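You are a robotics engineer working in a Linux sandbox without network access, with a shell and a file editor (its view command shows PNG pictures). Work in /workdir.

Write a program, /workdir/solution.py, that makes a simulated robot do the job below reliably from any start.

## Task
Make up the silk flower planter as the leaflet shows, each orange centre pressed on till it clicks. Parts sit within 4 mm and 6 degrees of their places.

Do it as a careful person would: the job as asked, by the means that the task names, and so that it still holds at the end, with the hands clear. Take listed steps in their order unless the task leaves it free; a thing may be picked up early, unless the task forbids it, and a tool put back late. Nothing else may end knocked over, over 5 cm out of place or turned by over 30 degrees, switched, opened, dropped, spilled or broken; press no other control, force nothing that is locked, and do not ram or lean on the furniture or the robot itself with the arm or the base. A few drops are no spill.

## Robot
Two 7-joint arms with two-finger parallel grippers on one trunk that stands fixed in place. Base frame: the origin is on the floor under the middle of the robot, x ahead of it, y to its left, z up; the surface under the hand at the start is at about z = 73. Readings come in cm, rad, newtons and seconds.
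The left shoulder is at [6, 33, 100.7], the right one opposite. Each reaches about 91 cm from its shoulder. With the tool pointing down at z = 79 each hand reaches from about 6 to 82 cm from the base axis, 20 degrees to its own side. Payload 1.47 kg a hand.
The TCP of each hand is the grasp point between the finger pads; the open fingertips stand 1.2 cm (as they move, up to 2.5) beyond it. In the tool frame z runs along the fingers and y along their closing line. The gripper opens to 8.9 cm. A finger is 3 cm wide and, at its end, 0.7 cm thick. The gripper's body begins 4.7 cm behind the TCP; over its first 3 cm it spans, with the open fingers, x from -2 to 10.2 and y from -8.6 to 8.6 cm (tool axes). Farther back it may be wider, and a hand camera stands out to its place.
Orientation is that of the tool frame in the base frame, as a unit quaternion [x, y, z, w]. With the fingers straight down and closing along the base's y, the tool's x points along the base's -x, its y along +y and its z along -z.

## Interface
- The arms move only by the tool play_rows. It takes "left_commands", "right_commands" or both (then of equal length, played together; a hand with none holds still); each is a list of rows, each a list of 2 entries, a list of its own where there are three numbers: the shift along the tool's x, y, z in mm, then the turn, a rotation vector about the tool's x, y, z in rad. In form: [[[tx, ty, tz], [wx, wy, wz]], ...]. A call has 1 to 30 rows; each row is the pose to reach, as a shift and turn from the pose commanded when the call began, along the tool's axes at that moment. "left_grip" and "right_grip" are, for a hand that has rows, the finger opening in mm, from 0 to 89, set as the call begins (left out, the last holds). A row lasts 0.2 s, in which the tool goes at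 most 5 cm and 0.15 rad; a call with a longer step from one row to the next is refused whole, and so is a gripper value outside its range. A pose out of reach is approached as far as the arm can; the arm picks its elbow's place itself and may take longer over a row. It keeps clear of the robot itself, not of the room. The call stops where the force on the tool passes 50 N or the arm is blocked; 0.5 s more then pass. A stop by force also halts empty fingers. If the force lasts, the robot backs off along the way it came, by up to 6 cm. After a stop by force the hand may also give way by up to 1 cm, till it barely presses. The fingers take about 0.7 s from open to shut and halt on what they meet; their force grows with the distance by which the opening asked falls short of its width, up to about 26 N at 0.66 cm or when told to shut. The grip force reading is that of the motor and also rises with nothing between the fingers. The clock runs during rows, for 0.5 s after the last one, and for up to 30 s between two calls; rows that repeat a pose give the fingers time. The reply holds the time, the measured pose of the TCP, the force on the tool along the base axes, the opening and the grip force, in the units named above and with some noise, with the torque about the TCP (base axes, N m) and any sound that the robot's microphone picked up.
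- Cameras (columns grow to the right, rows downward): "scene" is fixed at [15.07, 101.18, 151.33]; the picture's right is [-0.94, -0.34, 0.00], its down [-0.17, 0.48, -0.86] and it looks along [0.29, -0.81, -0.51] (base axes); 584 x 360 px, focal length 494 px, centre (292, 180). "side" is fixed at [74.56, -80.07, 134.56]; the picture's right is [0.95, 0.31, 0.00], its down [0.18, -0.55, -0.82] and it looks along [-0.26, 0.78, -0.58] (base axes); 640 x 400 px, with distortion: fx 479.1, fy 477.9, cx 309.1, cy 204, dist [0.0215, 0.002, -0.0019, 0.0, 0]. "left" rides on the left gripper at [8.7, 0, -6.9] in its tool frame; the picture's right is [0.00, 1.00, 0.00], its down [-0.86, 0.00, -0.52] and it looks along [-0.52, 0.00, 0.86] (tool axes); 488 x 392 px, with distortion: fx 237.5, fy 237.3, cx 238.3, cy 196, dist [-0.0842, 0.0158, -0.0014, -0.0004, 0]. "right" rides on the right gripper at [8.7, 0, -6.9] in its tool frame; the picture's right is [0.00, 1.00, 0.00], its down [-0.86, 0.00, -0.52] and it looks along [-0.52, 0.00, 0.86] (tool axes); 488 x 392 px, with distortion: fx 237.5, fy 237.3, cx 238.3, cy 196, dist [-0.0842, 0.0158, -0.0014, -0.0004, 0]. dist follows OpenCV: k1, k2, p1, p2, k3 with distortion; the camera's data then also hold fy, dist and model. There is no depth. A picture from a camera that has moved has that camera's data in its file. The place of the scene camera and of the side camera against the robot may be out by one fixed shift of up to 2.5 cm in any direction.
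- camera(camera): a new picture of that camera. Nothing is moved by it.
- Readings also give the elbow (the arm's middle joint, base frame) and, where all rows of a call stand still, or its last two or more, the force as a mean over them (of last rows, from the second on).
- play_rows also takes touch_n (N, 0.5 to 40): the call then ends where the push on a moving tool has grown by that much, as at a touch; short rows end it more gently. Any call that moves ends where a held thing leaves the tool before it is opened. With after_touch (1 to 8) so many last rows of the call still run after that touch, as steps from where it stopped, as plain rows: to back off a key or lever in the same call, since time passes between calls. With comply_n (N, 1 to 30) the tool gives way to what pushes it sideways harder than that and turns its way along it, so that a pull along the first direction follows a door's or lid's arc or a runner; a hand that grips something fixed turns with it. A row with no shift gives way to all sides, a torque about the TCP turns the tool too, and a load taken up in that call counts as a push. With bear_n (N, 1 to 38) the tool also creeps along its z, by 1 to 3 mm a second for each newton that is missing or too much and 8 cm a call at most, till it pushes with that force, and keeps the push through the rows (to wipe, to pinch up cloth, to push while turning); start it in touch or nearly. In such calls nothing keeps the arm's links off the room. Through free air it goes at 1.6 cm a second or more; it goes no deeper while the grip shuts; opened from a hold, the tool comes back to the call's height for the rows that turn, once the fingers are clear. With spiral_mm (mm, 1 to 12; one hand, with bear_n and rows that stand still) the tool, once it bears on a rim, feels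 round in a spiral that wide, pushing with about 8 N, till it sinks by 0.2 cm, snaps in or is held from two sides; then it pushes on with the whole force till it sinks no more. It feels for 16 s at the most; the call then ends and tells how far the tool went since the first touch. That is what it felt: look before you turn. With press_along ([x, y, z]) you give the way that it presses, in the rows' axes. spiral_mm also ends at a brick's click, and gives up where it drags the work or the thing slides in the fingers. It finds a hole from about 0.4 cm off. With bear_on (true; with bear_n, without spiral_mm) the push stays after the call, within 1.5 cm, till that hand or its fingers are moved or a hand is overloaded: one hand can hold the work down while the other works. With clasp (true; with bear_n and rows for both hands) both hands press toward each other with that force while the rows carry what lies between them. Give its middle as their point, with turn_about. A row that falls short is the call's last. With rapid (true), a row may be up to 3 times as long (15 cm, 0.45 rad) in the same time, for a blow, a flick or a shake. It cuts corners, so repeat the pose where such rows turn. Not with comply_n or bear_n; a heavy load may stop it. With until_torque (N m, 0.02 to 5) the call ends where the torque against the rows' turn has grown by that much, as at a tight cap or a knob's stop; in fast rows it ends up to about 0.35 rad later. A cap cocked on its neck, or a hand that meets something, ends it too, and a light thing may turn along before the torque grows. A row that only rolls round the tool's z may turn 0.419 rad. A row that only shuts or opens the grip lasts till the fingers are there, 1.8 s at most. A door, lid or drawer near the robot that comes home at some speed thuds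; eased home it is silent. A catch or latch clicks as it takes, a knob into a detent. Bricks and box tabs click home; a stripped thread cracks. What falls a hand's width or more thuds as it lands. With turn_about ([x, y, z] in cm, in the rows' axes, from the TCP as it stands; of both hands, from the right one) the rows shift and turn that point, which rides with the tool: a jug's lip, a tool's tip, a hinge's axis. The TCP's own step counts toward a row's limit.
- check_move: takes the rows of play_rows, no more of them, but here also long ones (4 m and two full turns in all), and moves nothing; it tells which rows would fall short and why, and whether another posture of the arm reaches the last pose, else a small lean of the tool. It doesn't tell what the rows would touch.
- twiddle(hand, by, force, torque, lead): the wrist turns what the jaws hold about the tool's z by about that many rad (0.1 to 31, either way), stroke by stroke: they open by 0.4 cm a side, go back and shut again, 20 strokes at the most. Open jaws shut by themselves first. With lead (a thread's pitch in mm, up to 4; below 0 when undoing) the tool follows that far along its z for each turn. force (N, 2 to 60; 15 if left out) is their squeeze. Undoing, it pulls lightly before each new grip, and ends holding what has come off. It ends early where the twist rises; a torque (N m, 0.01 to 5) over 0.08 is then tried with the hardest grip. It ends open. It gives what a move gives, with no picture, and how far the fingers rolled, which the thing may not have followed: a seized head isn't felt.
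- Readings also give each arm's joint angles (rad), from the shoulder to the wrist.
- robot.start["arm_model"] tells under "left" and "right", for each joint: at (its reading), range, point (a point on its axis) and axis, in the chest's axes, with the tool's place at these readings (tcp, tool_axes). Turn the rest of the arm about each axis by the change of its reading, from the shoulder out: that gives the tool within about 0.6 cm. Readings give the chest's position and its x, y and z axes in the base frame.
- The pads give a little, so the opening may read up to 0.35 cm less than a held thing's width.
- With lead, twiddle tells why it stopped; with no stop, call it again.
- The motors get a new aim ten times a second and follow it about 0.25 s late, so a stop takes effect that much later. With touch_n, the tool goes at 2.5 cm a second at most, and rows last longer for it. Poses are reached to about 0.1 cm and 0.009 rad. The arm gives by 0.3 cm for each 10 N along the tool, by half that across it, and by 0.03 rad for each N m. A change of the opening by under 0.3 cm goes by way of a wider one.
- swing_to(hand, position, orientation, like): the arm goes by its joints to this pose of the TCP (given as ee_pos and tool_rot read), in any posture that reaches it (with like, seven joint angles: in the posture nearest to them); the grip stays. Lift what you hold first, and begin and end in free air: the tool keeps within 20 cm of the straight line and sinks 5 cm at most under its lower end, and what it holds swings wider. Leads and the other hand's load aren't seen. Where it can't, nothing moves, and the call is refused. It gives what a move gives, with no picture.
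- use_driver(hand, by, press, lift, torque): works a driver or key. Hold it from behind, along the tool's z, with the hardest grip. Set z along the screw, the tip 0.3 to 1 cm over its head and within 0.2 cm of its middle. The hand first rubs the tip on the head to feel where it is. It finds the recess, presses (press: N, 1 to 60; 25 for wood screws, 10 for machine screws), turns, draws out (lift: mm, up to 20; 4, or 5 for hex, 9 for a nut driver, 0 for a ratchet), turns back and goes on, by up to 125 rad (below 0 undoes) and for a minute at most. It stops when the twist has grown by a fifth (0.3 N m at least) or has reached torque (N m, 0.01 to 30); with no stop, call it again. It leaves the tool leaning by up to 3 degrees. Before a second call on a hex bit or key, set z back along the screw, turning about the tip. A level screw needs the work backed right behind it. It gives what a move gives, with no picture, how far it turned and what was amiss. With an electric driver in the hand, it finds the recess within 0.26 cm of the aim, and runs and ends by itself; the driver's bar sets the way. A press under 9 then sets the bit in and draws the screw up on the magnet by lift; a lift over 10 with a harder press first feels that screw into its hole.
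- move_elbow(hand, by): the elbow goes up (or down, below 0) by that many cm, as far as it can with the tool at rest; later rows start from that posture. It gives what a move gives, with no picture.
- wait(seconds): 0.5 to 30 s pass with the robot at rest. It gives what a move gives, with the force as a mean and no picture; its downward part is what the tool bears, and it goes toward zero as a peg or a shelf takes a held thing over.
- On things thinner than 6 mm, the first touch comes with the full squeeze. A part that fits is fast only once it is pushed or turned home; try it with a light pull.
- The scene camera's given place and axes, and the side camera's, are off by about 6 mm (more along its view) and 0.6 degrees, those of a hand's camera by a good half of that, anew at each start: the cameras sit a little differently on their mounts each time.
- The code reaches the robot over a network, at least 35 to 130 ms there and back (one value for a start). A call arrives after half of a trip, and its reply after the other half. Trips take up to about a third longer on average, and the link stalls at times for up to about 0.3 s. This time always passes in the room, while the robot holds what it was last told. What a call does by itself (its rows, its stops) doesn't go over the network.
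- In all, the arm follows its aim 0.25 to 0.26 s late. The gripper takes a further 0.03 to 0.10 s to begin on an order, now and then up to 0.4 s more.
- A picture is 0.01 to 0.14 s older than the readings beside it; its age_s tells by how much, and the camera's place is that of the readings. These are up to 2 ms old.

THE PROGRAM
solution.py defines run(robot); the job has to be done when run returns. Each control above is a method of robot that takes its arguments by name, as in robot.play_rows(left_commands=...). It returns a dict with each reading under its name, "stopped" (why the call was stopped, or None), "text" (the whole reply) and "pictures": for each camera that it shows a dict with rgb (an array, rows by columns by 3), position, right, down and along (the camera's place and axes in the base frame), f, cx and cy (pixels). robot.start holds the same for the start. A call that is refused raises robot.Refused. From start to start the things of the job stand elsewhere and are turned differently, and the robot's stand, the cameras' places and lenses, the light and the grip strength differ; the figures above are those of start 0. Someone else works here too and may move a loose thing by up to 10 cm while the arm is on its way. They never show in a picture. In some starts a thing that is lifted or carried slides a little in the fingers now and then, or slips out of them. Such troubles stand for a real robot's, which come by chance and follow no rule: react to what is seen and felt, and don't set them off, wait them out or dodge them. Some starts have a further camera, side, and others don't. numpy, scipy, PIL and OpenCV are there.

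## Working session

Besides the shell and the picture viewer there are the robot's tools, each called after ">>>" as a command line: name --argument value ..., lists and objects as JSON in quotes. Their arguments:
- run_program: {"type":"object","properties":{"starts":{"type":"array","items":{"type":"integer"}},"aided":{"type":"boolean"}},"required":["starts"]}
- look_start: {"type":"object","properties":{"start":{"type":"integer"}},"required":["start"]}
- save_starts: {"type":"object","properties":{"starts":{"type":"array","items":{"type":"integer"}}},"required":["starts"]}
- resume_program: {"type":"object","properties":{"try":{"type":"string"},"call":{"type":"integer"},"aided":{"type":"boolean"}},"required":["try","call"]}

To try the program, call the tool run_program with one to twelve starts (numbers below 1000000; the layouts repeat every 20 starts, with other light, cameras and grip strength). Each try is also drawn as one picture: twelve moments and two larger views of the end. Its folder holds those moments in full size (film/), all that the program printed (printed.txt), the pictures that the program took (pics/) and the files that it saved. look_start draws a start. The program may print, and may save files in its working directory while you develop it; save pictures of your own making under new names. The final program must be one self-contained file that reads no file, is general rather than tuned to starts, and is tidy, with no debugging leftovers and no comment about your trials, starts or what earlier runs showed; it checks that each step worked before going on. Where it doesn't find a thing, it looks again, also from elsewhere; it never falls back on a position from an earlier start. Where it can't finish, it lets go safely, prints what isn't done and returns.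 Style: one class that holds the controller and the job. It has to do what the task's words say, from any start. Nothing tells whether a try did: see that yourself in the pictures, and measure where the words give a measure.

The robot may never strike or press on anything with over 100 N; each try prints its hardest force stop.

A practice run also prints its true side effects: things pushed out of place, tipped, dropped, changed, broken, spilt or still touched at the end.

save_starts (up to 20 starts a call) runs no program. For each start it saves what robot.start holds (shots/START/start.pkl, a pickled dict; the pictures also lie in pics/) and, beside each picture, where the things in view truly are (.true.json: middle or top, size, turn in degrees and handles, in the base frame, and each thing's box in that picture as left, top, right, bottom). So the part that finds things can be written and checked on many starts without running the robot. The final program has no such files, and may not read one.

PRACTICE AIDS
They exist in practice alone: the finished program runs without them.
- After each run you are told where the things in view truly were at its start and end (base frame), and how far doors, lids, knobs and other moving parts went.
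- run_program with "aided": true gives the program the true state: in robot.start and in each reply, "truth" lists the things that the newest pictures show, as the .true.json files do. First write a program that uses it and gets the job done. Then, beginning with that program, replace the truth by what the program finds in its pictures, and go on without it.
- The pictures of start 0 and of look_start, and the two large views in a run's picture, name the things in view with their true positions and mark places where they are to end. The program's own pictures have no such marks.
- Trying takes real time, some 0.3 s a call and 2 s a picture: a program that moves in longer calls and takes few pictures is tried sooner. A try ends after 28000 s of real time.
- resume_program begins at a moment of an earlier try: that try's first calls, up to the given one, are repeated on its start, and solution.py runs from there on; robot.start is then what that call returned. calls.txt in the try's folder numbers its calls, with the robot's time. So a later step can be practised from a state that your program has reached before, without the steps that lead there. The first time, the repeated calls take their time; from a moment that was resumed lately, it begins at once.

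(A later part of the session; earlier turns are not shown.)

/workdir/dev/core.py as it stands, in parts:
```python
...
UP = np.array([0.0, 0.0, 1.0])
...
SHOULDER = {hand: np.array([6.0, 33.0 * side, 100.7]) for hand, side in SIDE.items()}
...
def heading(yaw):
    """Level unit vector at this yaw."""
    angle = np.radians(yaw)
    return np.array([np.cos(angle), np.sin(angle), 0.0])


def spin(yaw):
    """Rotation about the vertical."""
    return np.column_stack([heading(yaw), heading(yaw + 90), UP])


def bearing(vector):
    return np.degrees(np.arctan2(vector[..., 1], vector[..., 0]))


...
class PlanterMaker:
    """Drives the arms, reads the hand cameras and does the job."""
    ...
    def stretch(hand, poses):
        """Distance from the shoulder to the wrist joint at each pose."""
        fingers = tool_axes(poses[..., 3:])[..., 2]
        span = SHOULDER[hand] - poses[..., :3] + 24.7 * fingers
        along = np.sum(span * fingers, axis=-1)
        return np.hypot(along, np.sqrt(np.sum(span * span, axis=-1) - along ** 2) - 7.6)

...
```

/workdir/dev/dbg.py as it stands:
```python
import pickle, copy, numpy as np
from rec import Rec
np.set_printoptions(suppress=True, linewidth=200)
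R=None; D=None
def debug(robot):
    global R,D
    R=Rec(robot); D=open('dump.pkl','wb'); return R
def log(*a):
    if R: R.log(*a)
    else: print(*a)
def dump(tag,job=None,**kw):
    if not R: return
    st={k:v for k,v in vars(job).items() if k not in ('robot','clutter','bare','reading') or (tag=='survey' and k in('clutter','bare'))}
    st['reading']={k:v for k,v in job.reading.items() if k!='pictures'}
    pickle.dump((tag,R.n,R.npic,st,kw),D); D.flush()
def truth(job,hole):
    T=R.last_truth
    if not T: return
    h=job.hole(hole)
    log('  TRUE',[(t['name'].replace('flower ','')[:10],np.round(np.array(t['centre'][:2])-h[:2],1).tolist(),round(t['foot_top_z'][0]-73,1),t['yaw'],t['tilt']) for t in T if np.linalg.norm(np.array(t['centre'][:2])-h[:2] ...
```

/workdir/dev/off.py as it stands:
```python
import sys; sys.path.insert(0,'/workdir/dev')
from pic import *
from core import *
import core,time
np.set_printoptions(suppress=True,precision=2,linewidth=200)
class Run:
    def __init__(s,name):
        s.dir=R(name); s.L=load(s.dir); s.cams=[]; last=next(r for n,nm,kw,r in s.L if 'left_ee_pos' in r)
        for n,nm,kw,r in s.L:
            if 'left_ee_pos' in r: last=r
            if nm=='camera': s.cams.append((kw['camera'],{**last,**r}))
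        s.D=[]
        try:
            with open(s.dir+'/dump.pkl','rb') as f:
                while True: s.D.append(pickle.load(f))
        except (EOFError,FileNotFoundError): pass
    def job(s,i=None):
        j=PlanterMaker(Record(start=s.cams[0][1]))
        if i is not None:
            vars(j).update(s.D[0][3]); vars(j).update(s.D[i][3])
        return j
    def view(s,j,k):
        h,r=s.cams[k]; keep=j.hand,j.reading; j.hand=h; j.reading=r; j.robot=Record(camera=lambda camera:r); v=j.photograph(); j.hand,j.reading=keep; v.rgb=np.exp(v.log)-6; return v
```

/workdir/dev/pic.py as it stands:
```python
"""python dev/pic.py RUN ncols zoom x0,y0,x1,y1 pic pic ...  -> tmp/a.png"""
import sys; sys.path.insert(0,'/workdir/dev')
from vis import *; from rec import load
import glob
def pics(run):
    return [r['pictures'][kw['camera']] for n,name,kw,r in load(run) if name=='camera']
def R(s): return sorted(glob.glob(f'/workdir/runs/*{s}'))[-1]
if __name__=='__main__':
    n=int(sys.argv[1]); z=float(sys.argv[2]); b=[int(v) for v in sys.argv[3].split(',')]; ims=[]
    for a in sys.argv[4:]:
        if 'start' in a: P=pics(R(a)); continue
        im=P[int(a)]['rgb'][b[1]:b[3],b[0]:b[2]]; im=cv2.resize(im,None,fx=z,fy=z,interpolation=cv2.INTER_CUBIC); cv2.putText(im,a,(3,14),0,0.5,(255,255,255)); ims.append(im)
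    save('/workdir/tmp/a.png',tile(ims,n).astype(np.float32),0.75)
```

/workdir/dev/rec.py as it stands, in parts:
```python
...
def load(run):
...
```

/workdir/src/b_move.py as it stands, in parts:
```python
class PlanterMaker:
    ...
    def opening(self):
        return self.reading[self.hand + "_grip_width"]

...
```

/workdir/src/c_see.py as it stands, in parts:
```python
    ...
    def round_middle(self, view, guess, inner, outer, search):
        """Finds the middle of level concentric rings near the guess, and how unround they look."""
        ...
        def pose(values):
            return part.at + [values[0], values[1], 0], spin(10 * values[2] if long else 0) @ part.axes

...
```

```bash
cd /workdir && grep -E "^(DROP|ERR)|DROPPED|REFIND|BAD" runs/015_start66/log.txt | cut -c1-220
```

```text
DROP calyx from [40.7 17.3  6. ] planter frame [-13.6  13.2] seen [-13.8  12.9   0.6] 3.0 moved 0.3 ([40.6, 17.0], [73.0, 74.1], 0) 3 6 9
DROP calyx from [34.7 -8.  11.3] planter frame [-19.6 -12.1] seen [-20.3 -10.1   0.6] 3.0 moved 2.1 ([34.1, -6.0], [73.0, 74.1], 180) 12 15 18
DROP calyx from [39.5 27.2  6.4] planter frame [-14.8  23.1] seen [-14.8  23.2   0.6] 3.0 moved 0.0 ([39.5, 27.3], [73.0, 74.1], 0) 21 24 27
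DROP small from [34.8  4.5  3.7] planter frame [-19.5   0.4] seen [-19.6   0.4   1.6] 3.0 moved 0.1 ([34.7, 4.6], [73.0, 75.1], 0) 30 33 36
DROP small from [ 36.8 -15.1   7.1] planter frame [-17.5 -19.2] seen [-13.3  -5.8   0.6] 3.0 moved 14.0 ([36.8, -15.1], [73.0, 75.1], 0) 39 42 45
DROP small from [34.4 15.5  5.2] planter frame [-19.9  11.4] seen [-19.3  12.2   1.6] 2.9 moved 1.0 ([34.4, 15.5], [73.0, 75.1], 0) 48 51 54
DROP large from [45.  -8.6  9.2] planter frame [ -9.3 -12.7] seen [-10.1 -12.3   0.6] 3.0 moved 0.8 ([44.8, -8.3], [73.0, 75.1], 0) 57 60 63
DROP large from [ 44.8 -29.8  14.5] planter frame [ -9.5 -33.8] seen [ -9.8 -33.8   0.6] 3.0 moved 0.3 ([44.9, -29.5], [73.0, 75.1], 0) 65 68 71
ERR the right arm was stopped on its way: None
DROP centre from [35.7 -0.7 12.7] planter frame [-18.6  -4.8] seen [ -9.6 -22.6   0.6] 2.5 moved 19.9 None 82 85 88
DROP centre from [ 34.5 -17.2  11.3] planter frame [-19.8 -21.3] seen [-19.8 -21.3   1.6] 2.5 moved 0.0 None 91 94 97
DROP leaf from [40.3  9.4 10.9] planter frame [-14.    5.3] seen [-16.1   8.9   0.6] 3.0 moved 4.2 ([40.3, 11.9], [73.0, 74.4], 0) 100 103 106
DROP bow from [ 37.1 -26.9  12.4] planter frame [-17.2 -30.9] seen [-15.1 -25.3   1.6] 2.7 moved 6.0 None 109 112 115
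DROP stem from [42.   6.2 13.4] planter frame [-12.3   2.2] seen [-20.1  -9.8   0.6] 3.0 moved 14.3 ([41.9, 6.3], [73.0, 86.0], 0) 118 121 124
DROP stem from [45.5  9.   3.2] planter frame [-8.8  4.9] seen [-20.1  -9.8   0.6] 3.0 moved 18.5 ([45.3, 8.9], [73.0, 86.0], 0) 127 130 133
DROP stem from [40.3  5.9  8. ] planter frame [-14.    1.9] seen [-20.3  -9.8   0.6] 3.0 moved 13.3 ([41.9, 6.3], [73.0, 86.0], 0) 136 139 142
```

```bash
cd /workdir && export OMP_NUM_THREADS=1 && grep -B8 "ERR" runs/015_start66/log.txt | cut -c1-200; python dev/pic.py 6 1.3 140,70,340,270 015_start66 6 7 8 15 16 17 82 83 84 94 95 96 112 113 114 136 137 138
```

```text
  #207 pic76 right
  #208 t453 r n20 [36.45, -27.37, 83.26] F [0.7, 0.2, -0.1] w 8.9 {'right_grip': 89.0}  
  #209 t455 r n5 [35.54, -27.54, 81.62] F [0.6, 0.5, 0.7] w 8.9 {'right_grip': 89.0}  
  #210 pic77 right
  #211 t458 r n14 [36.58, -26.61, 81.65] F [-0.7, -0.2, 0.7] w 8.9 {'right_grip': 89.0}  
  #212 pic78 right
  #213 t463 r n21 [25.2, -29.13, 82.46] F [0.3, -0.7, -0.5] w 8.9 {'right_grip': 89.0}  
  #214 t464 r n3 [25.22, -29.12, 82.47] F [0.1, -0.1, 0.9] w 8.9   
ERR the right arm was stopped on its way: None
```

View /workdir/tmp/a.png

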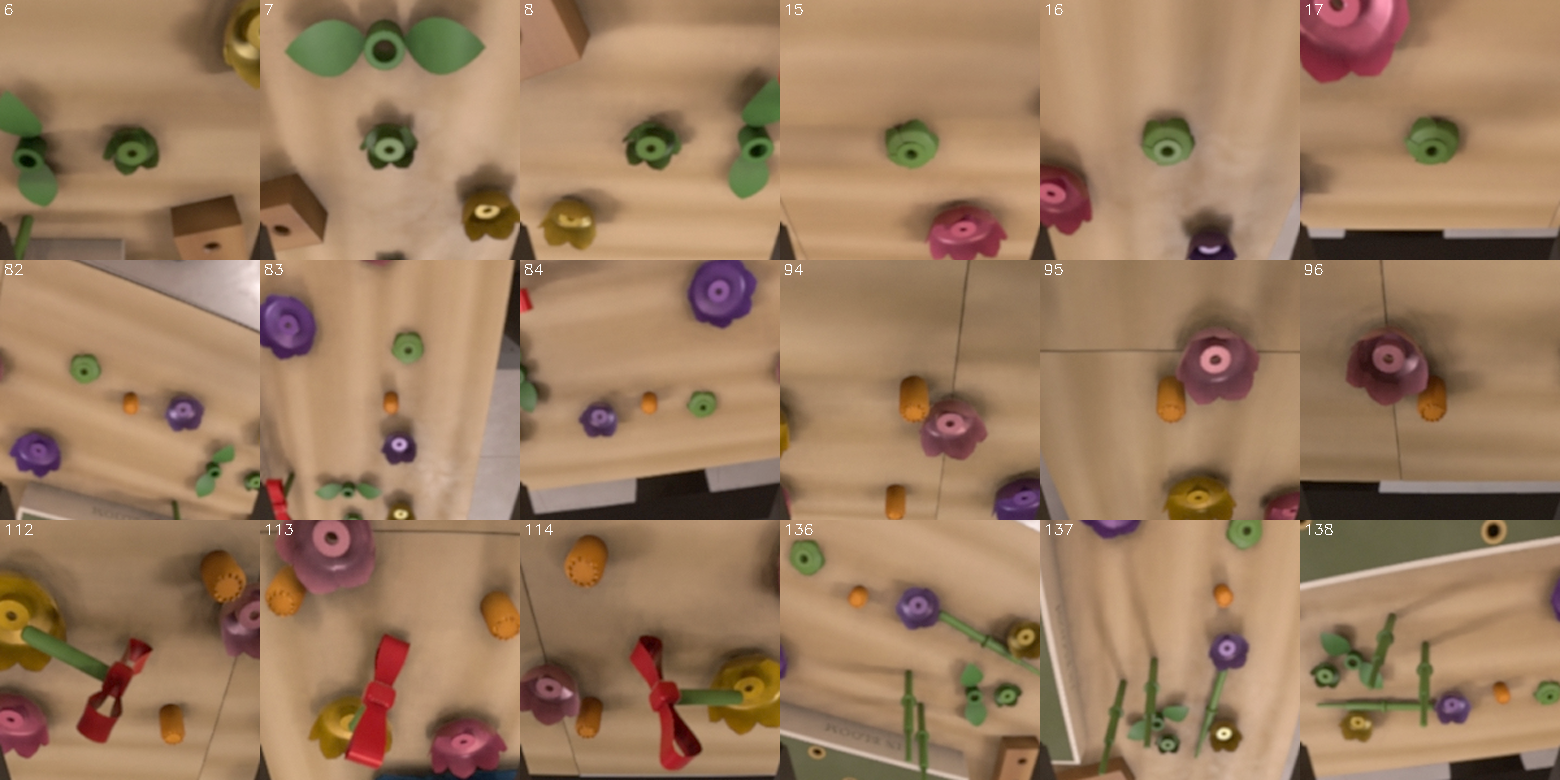

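```bash
cd /workdir && export OMP_NUM_THREADS=1 && grep -h " check" runs/*/log.txt | cut -c1-330 | awk 'NR%25==1' | head -5; cat > tmp/t21.py <<'E'
import sys; sys.path.insert(0,'/workdir/dev')
from off import *
H={'leaf':(1.25,0.3,0.72),'calyx':(1.0,0.1,0.6),'large':(0.8,0.1,0.6),'small':(0.9,0.1,0.6)}
out={k:[] for k in H}
for name in sys.argv[1:]:
    r=Run(name); last=None
    for i,(tag,n,npic,st,kw) in enumerate(r.D):
        if tag in('closed','hover') and kw['part'].kind in H:
            j=r.job(i); c=kw['copy']; S=spin(j.pose[j.hand][3]); h,a,b=H[c.kind]
            v=r.view(j,npic-1); g=c.at+h*UP; m,u=j.round_middle(v,g,a,b,0.3); e=((m-g)@S)[:2]*10
            if tag=='closed':
                v0=r.view(j,npic-2); g0=kw['part'].at+h*UP; m0,u0=j.round_middle(v0,g0,a,b,0.3)
                v1=r.view(j,npic-3); m1,u1=j.round_middle(v1,g0,a,b,0.3)
                last=f"{name[-3:]} p{kw['held'].pitch} t{kw['held'].turn} w{j.opening()} insp{((m1-g0)@S)[:2].round(2)*10} {u1:.2f} open{((m0-g0)@S)[:2].round(2)*10} {u0:.2f} shut{e.round(1)} {u:.2f}"
            else: out[c.kind].append(last+f' hover{e.round(1)} {u:.2f} w{j.opening()}')
for k,v in out.items(): print(k); print('\n'.join(v))
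E
python tmp/t21.py 014_start21 014_start66 014_start178 014_start245
```

```text
leaf
t21 p0 t0 w2.05 insp[-0.2 -0.4] 0.13 open[ 0.5 -0.4] 0.06 shut[0. 0.] inf hover[0. 0.] inf w2.05
t21 p-8 t0 w2.02 insp[0.1 0.1] 0.03 open[ 0.3 -0.1] 0.12 shut[0. 0.] inf hover[0. 0.] inf w2.02
t21 p0 t0 w2.14 insp[0.  0.2] 0.09 open[ 1.2 -0.3] 0.07 shut[0. 0.] inf hover[0. 0.] inf w1.91
t66 p0 t0 w1.91 insp[-0.2  0.1] 0.17 open[0.5 0.2] 0.08 shut[0. 0.] inf hover[0. 0.] inf w1.86
t66 p0 t0 w1.83 insp[-0.3 -0. ] 0.11 open[0.9 0.2] 0.05 shut[0. 0.] inf hover[0. 0.] inf w1.83
t66 p0 t0 w1.85 insp[ 0.4 -0. ] 0.06 open[0.9 0. ] 0.01 shut[0. 0.] inf hover[0. 0.] inf w1.85
178 p0 t0 w1.84 insp[-0.4  0.5] 0.15 open[0.2 1.7] 0.29 shut[0. 0.] inf hover[0. 0.] inf w1.84
178 p0 t0 w1.82 insp[0.3 0.1] 0.03 open[0.3 0.1] 0.01 shut[0. 0.] inf hover[0. 0.] inf w1.82
178 p0 t0 w1.86 insp[-0.3 -0.1] 0.13 open[-0.3 -0.1] 0.03 shut[0. 0.] inf hover[0. 0.] inf w1.86
245 p-16 t0 w1.69 insp[-0.1 -0.2] 0.04 open[0.4 0.2] 0.18 shut[0. 0.] inf hover[0. 0.] inf w1.69
245 p-8 t0 w1.85 insp[-0.1 -0.2] 0.04 open[ 0.3 -0.2] 0.05 shut[0. 0.] inf hover[0. 0.] inf w1.74
245 p0 t0 w1.84 insp[0.3 0.1] 0.09 open[0.3 0.1] 0.01 shut[0. 0.] inf hover[0. 0.] inf w1.84
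calyx
t21 p8 t0 w3.22 insp[-0.4 -0.2] 0.01 open[-0.2  0. ] 0.01 shut[0.  0.7] 0.03 hover[-0.   0.3] 0.03 w3.22
t21 p0 t0 w3.12 insp[-0.6 -0.3] 0.01 open[-0.7 -0.3] 0.04 shut[-0.6  0.7] 0.07 hover[0.2 0.7] 0.06 w3.12
t21 p24 t0 w3.28 insp[-0.4 -0.2] 0.01 open[-0.9 -0.6] 0.01 shut[-0.7  1.2] 0.07 hover[-2.   0.1] 0.03 w3.28
t66 p0 t0 w3.19 insp[-0.1 -0.1] 0.01 open[-0.1 -0.3] 0.01 shut[-0.2  1.3] 0.03 hover[-0.5  1.2] 0.02 w3.19
t66 p0 t0 w3.27 insp[-0.5 -0.1] 0.00 open[-0.8 -0.2] 0.01 shut[-0.4  1.2] 0.07 hover[-0.5  1.3] 0.03 w3.27
t66 p0 t0 w3.23 insp[-0.5 -0. ] 0.01 open[-0.7 -0.2] 0.01 shut[-0.4  1.3] 0.02 hover[-0.4  1.2] 0.02 w3.23
178 p0 t0 w3.23 insp[-0.1  0.3] 0.01 open[-0.4 -0. ] 0.01 shut[-0.4  0.5] 0.03 hover[-0.3  0.9] 0.03 w3.23
178 p0 t0 w3.07 insp[ 2.9 -0.2] 0.04 open[ 3.1 -0.4] 0.04 shut[4.  0.8] 0.03 hover[5.1 1.3] 0.05 w3.07
178 p-31 t0 w3.22 insp[ 0.4 -0.3] 0.05 open[-0.  -0.5] 0.11 shut[-0.6  0.5] 0.20 hover[1.2 0.2] 0.47 w3.22
245 p0 t0 w3.1 insp[-0.2 -0.1] 0.01 open[-0.6 -0.1] 0.04 shut[-1.  1.] 0.08 hover[1.2 0.9] 0.20 w2.9
245 p0 t0 w2.99 insp[-0.3 -0. ] 0.04 open[-0.6  0.3] 0.03 shut[-0.5  0.7] 0.07 hover[-0.   0.9] 0.07 w2.99
245 p0 t0 w3.03 insp[-0.4 -0.3] 0.02 open[-0.8 -0.2] 0.03 shut[-0.9  0.6] 0.04 hover[-1.   0.7] 0.08 w3.03
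245 p0 t0 w3.08 insp[-0.4  0.1] 0.02 open[-0.6  0.1] 0.04 shut[-0.6  0.4] 0.04 hover[-0.2  0.5] 0.07 w3.08
large
t21 p-16 t0 w5.66 insp[-0.4  0.1] 0.11 open[-0.   0.1] 0.18 shut[-0.3  0.9] 0.18 hover[-0.9 -0.9] 0.18 w5.66
t21 p-8 t0 w5.74 insp[-1.   0.1] 0.07 open[-0.7  0.1] 0.10 shut[-0.1  1.6] 0.14 hover[-0.6  0.9] 0.12 w5.74
t21 p16 t0 w5.59 insp[-0.7  0.1] 0.13 open[-1.   0.1] 0.03 shut[-0.   1.1] 0.02 hover[0.2 1.2] 0.04 w5.59
t66 p0 t0 w5.62 insp[-1.   0.9] 0.06 open[-1.2  1.3] 0.09 shut[-0.9  0.6] 0.09 hover[-1.   0.5] 0.10 w5.62
t66 p0 t0 w5.79 insp[-0.6  0.2] 0.08 open[-0.2  0.2] 0.03 shut[0.3 1.2] 0.03 hover[-0.7  1.5] 0.06 w5.79
t66 p0 t0 w5.7 insp[-1.1  0.2] 0.05 open[-1.2  0.2] 0.03 shut[-0.7  1.2] 0.05 hover[-1.4  1.4] 0.05 w5.7
178 p0 t0 w5.57 insp[-0.8 -0.1] 0.09 open[-1.3  0.3] 0.05 shut[-1.2  1.8] 0.06 hover[-0.5  3.2] 0.13 w5.43
178 p0 t0 w5.68 insp[-0.6  0.5] 0.10 open[-0.9  0.7] 0.07 shut[-0.3  1.5] 0.07 hover[-0.8  1.4] 0.07 w5.68
178 p0 t0 w5.44 insp[-1.1  0.5] 0.08 open[-1.1  0.9] 0.06 shut[-0.7  1.8] 0.09 hover[-1.5  1.3] 0.07 w5.44
245 p0 t0 w5.51 insp[-0.1  0. ] 0.04 open[-0.1  0. ] 0.01 shut[-0.1  1.4] 0.01 hover[-0.3  1.4] 0.04 w5.51
245 p0 t0 w5.68 insp[-1.   0.4] 0.06 open[-0.9  0.4] 0.06 shut[-0.6  0.2] 0.08 hover[-0.9 -0.3] 0.08 w5.68
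245 p0 t0 w5.59 insp[-1.   0.3] 0.05 open[-0.8  0.7] 0.03 shut[-0.8  0.3] 0.03 hover[-1.8 -1.1] 0.03 w5.38
small
t21 p16 t0 w3.85 insp[-1.3 -0. ] 0.12 open[-2.2 -0.4] 0.05 shut[-2.3  0.6] 0.07 hover[-1.8  0.6] 0.02 w3.85
t21 p8 t0 w4.06 insp[-0.9  0.1] 0.07 open[-1.7  0.2] 0.05 shut[-1.6  0.9] 0.03 hover[-1.4  1.2] 0.10 w4.06
t21 p0 t0 w4.03 insp[-1.   0.3] 0.15 open[-1.2 -0.2] 0.03 shut[-0.9  0.6] 0.06 hover[-0.4  0.8] 0.06 w4.03
t66 p0 t0 w3.91 insp[-0.9 -0.1] 0.03 open[-0.7 -0.1] 0.04 shut[-0.   0.8] 0.11 hover[-0.2  0.8] 0.11 w3.91
t66 p0 t0 w3.78 insp[-1.1  0. ] 0.07 open[-0.2  0.5] 0.21 shut[-0.3  0.4] 0.12 hover[-0.6  1. ] 0.20 w3.78
t66 p0 t0 w3.96 insp[-1.4  0.5] 0.12 open[-1.2  0.8] 0.12 shut[-0.9  1. ] 0.16 hover[-1.1  1.1] 0.12 w3.96
178 p0 t0 w3.81 insp[-0.9  0.4] 0.02 open[-1.5  0.2] 0.02 shut[-0.9  0.9] 0.04 hover[-1.1  1. ] 0.03 w3.81
178 p0 t0 w3.76 insp[-1.   0.2] 0.13 open[-1.5  0.6] 0.03 shut[-0.8  1.2] 0.10 hover[-0.6  1.4] 0.28 w3.76
178 p0 t0 w3.82 insp[-1.8  0.4] 0.15 open[-2.3  1.5] 0.13 shut[-1.   1.2] 0.26 hover[-1.7  1.6] 0.18 w3.82
245 p8 t0 w4.06 insp[-0.6 -0.1] 0.02 open[-1.7 -0.3] 0.02 shut[-1.7  0.3] 0.01 hover[-2.9  1.1] 0.12 w4.06
245 p0 t0 w4.0 insp[-1.3  0.2] 0.03 open[-0.8 -0. ] 0.03 shut[-0.6  0.6] 0.04 hover[-0.8  0.7] 0.08 w4.0
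245 p0 t0 w4.02 insp[-1.3  0. ] 0.02 open[-1.5  0. ] 0.02 shut[-1.5  0.3] 0.03 hover[-0.8  0.6] 0.09 w4.02
```

```bash
cd /workdir && grep -l check_move runs/*/calls.txt | head; grep -h -i -E "every row|fall short|falls short" runs/*/printed.txt runs/*/log.txt 2>/dev/null | cut -c1-420 | awk 'NR%7==1' | head -8; for r in $(grep -l check_move runs/*/calls.txt | tail -2); do strings $(dirname $r)/rec.pkl | grep -i -E "row" | grep -v play_rows | cut -c1-400 | sort | uniq -c | sort -rn | head -4; done
```

```text
runs/005_start0/calls.txt
{'stopped': None, 'text': 'right hand would fall short: row 2, 3, 4 (row 2: joint 7 at its end (1 is at the shoulder); short by 18.2 cm and 0.0 rad; another posture of the arm reaches the last pose)', 'right hand would fall short': 'row 2, 3, 4 (row 2: joint 7 at its end (1 is at the shoulder); short by 18.2 cm and 0.0 rad; another posture of the arm reaches the last pose)', 'pictures': {}}bash: strings: command not found
```

```bash
cd /workdir && for r in 014_start178 014_start66 014_start245; do echo $r; grep -B2 "  push" runs/$r/log.txt | grep -v "^--" | sed -E 's/.*(\[[0-9. ,-]*\]) F (\[[^]]*\]).*touch_n.: ([0-9]+)\}(.{0,30}).*(snap|$)/\1 \2 \3 \5/' | paste - - - | cut -c1-170 | awk 'NR<=5 || NR%5==0'; done; grep -h "  inspect" runs/01[45]*/log.txt | awk '{print $2, $NF}' | sort | awk '{a[$1]=a[$1]" "$2} END{for(k in a) print k, a[k]}' | cut -c1-120
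```

```text
014_start178
[64.87, 0.99, 90.52] [0.9, 0.1, 0.9] 5 	[64.93, 1.06, 90.48] [-0.5, 0.1, 7.2] 12 	  push 0.04 -0.0 
[64.91, 0.98, 90.52] [-0.1, -0.3, 0.9] 5 	[65.04, 1.02, 90.49] [-0.3, -0.3, 7.6] 12 	  push 0.04 0.01 
[64.87, 0.91, 90.5] [0.6, -0.1, 3.4] 5 	[65.01, 0.97, 90.47] [-0.3, -0.6, 9.0] 12 	  push 0.02 -0.01 
[64.84, 0.85, 90.51] [0.5, -0.5, 0.9] 5 	[64.97, 0.91, 90.48] [-0.3, -0.3, 7.1] 12 	  push 0.03 -0.0 
[64.78, 0.93, 90.52] [-0.1, -0.1, 0.9] 5 	[64.92, 1.03, 90.49] [0.3, -0.3, 8.7] 12 	  push 0.04 0.01 
[64.95, 0.96, 90.5] [0.5, 0.3, 4.5] 5 	[64.99, 1.01, 90.48] [0.2, -0.3, 8.5] 12 	  push 0.02 -0.0 
014_start66
[55.17, 12.91, 90.5] [0.6, 0.3, 4.2] 5 	[55.06, 12.91, 90.46] [0.3, -0.9, 6.9] 12 snap	  push 0.01 -0.03 snap
[54.91, -4.76, 90.53] [-0.6, -0.4, 0.8] 5 	[54.98, -4.87, 90.47] [-0.6, -1.1, 10.4] 12 	  push 0.09 0.03 
[54.94, -4.76, 90.51] [0.0, -0.3, 0.6] 5 	[54.99, -4.88, 90.47] [-1.1, 0.7, 10.1] 12 	  push 0.07 0.03 
[54.9, -4.85, 90.52] [-0.3, 0.5, 1.1] 5 	[54.92, -4.88, 90.48] [-0.1, 0.7, 9.0] 12 	  push 0.08 0.04 
[54.91, -4.71, 90.5] [-0.3, -0.6, 1.2] 5 	[55.04, -4.9, 90.47] [-0.3, 1.3, 10.3] 12 	  push 0.06 0.03 
[55.05, -4.86, 90.52] [0.1, 1.2, 1.2] 5 	[55.16, -5.0, 90.48] [0.2, 0.5, 9.8] 12 	  push 0.08 0.04 
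[55.14, -4.9, 90.52] [0.4, 0.0, 1.3] 5 	[55.3, -5.02, 90.47] [-1.2, 0.9, 10.3] 12 	  push 0.08 0.03 
[55.11, -4.87, 90.52] [-0.3, -0.3, 1.4] 5 	[55.19, -4.88, 90.46] [-0.5, -0.1, 8.0] 12 	  push 0.08 0.02 
014_start245
[60.66, -5.29, 90.51] [-0.4, -0.3, 4.9] 5 	[60.68, -5.25, 90.48] [-0.9, -0.2, 7.9] 12 snap	  push -0.03 -0.06 snap
small  0.78 0.8 0.8 0.8 0.8 0.81 0.81 0.81 0.82 0.82 0.83 0.83 0.84 0.84 0.84 0.84 0.84 0.84
calyx  0.81 0.81 0.81 0.81 0.81 0.81 0.81 0.81 0.81 0.81 0.81 0.81 0.82 0.82 0.82 0.82 0.82 0.82 0.82 0.82 0.82 0.82 0.8
centre  0.68 0.81 0.81 0.83 0.83 0.83 0.83 0.84 0.84 0.84 0.84 0.84 0.84 0.84 0.85 0.85 0.85 0.85 0.85 0.85 0.85 0.85 0.
bow  0.84 0.84 0.85 0.85 0.85 0.85 0.86
large  0.68 0.84 0.84 0.84 0.85 0.85 0.85 0.85 0.85 0.85 0.85 0.85 0.85 0.85 0.85 0.85 0.85 0.85 0.85
leaf  0.83 0.83 0.84 0.84 0.84 0.84 0.84 0.84 0.85 0.85 0.85 0.85 0.85 0.85 0.85 0.85 0.85 0.85 0.85 0.85 0.86 0.86 0.86
stem  0.7 0.71 0.72 0.72 0.72 0.74 0.75 0.75 0.75 0.75 0.75 0.77 0.78 0.78 0.78 0.78 0.79 0.8 0.8 0.8 0.81
```

```bash
cd /workdir && export OMP_NUM_THREADS=1 && python - <<'E'
import pickle,glob,numpy as np
np.set_printoptions(suppress=True,precision=2,linewidth=200)
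s=pickle.load(open(sorted(glob.glob('shots/*/start.pkl'))[0],'rb'))
m=s['arm_model']['right']
print(m if not isinstance(m,dict) else '\n'.join(f'{k}: {v}' if not isinstance(v,list) or not isinstance(v[0],dict) else '\n'.join(map(str,v)) for k,v in m.items()))
import sys; sys.path.insert(0,'dev')
from core import *
J=[]
for run in glob.glob('runs/01[45]*'):
    with open(run+'/rec.pkl','rb') as f:
        while True:
            try: n,name,kw,r=pickle.load(f)
            except EOFError: break
            if 'right_commands' in kw:
                p=np.array(r['right_ee_pos']); T=Rotation.from_quat(r['right_tool_rot']).as_matrix(); a=Rotation.from_matrix(T*[-1,1,-1]).as_euler('ZYX',degrees=True)*[1,-1,1]
                pose=np.r_[p,a]; out=heading(bearing(p-SHOULDER['right']))
                J.append(np.r_[r['right_joint angles'],PlanterMaker.stretch('right',pose),np.degrees(np.arcsin(T[:,2]@out)),r['right_elbow'],p])
J=np.array(J); print(J.min(0)); print(J.max(0))
print(J[np.argsort(J[:,7])[:40:8]]); print(J[np.argsort(J[:,8])[:60:12]]); print(J[np.argsort(-J[:,8])[:60:12]])
E
```

```text
at: [1.70536, -0.77545, -1.16221, 2.13785, -0.70703, 1.42122, -2.33473]
range: [[-3.05433, 3.05433], [-2.02458, 2.05949], [-3.05433, 3.05433], [-0.05236, 3.15905], [-3.05433, 3.05433], [-1.65806, 3.10669], [-3.05433, 3.05433]]
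point: [[6.0, -33.0, 0.0], [6.0, -33.0, 0.0], [8.75, -53.33, 20.92], [13.32, -51.2, 22.38], [41.01, -29.61, 23.11], [41.01, -29.61, 23.11], [46.27, -24.13, 13.41]]
axis: [[0.0, 0.0, 1.0], [-0.991, -0.1341, 0.0], [0.0939, -0.6937, 0.7141], [-0.4816, 0.5961, 0.6424], [0.6845, 0.7136, -0.149], [-0.7217, 0.6922, 0.0], [0.0, 0.0, -1.0]]
slides: [False, False, False, False, False, False, False]
tcp: [46.27, -24.13, -1.57]
tool_axes: [[-1.0, 0.0007, 0.0], [0.0007, 1.0, 0.0], [0.0, 0.0, -1.0]]
[ -2.7   -1.22  -2.2    0.77  -1.35   0.33  -3.07  13.01 -15.81 -17.31 -61.09 106.86  25.2  -54.26  75.34]
[  2.2    1.46   2.76   3.16   1.08   2.11   2.39  63.79  28.3   34.65  -8.53 130.68  83.55  23.38 104.2 ]
[[ -2.7    0.94   2.76   3.16  -0.4    0.9    0.37  13.01   1.38 -11.99 -43.56 121.7   25.2  -29.13  82.46]
 [ -0.21  -0.01   0.2    2.82  -0.     0.33  -2.81  23.41  -0.04  11.18 -32.94 129.99  36.99 -33.42  75.48]
 [  0.7   -0.02  -0.44   2.8   -0.03   0.36  -2.52  24.06   0.    10.29 -32.12 129.97  36.6  -24.88  76.19]
 [ -1.45   0.94   1.85   2.66  -1.23   1.15  -1.49  24.95   7.95  13.85 -55.24 119.22  38.96 -21.74  84.14]
 [  0.8   -0.21  -0.37   2.72  -0.13   0.62  -2.25  26.35  -0.07   6.56 -35.35 130.51  35.82 -18.55  82.38]]
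[[  0.77   0.6   -0.66   1.4    0.28   1.53  -0.34  56.95 -15.81  22.45 -21.22 122.45  58.26 -17.69  93.31]
 [  0.92   0.51  -0.72   1.59   0.33   1.28  -0.28  53.59  -6.52  19.35 -21.14 124.24  58.23 -14.03  92.29]
 [  0.23   0.57  -0.3    1.81   0.32   0.92  -2.69  49.25  -6.05  25.95 -29.98 122.2   60.06 -33.44  78.46]
 [ -1.81   0.36   2.09   2.7   -0.72   0.84  -0.71  25.71  -2.38   8.33 -41.87 128.91  36.58 -26.61  81.65]
 [  0.77   0.9   -0.62   0.92   0.48   1.45  -1.98  62.52  -0.28  26.58 -17.42 115.92  65.96  -1.93  93.36]]
[[  0.83   0.42  -0.76   1.59   0.46   0.77  -0.33  53.4   28.3   19.08 -24.02 126.1   71.92 -19.04 103.84]
 [  1.04   0.88  -0.49   1.    -0.05   0.95  -2.24  62.    22.11  20.92 -12.02 115.55  65.11  15.11  96.34]
 [  0.84  -0.58  -0.43   2.45  -0.47   0.94   0.65  33.4   19.3   -0.39 -43.32 127.83  44.39 -22.02 102.5 ]
 [ -0.34  -1.22   0.56   2.68   0.57   1.26  -0.11  26.43  18.65 -17.31 -21.73 115.2   32.33 -21.99 102.5 ]
 [  0.64   0.82  -0.15   1.07   0.01   1.    -2.77  61.35  15.16  26.58 -18.91 116.84  69.83   3.8   92.11]]
```

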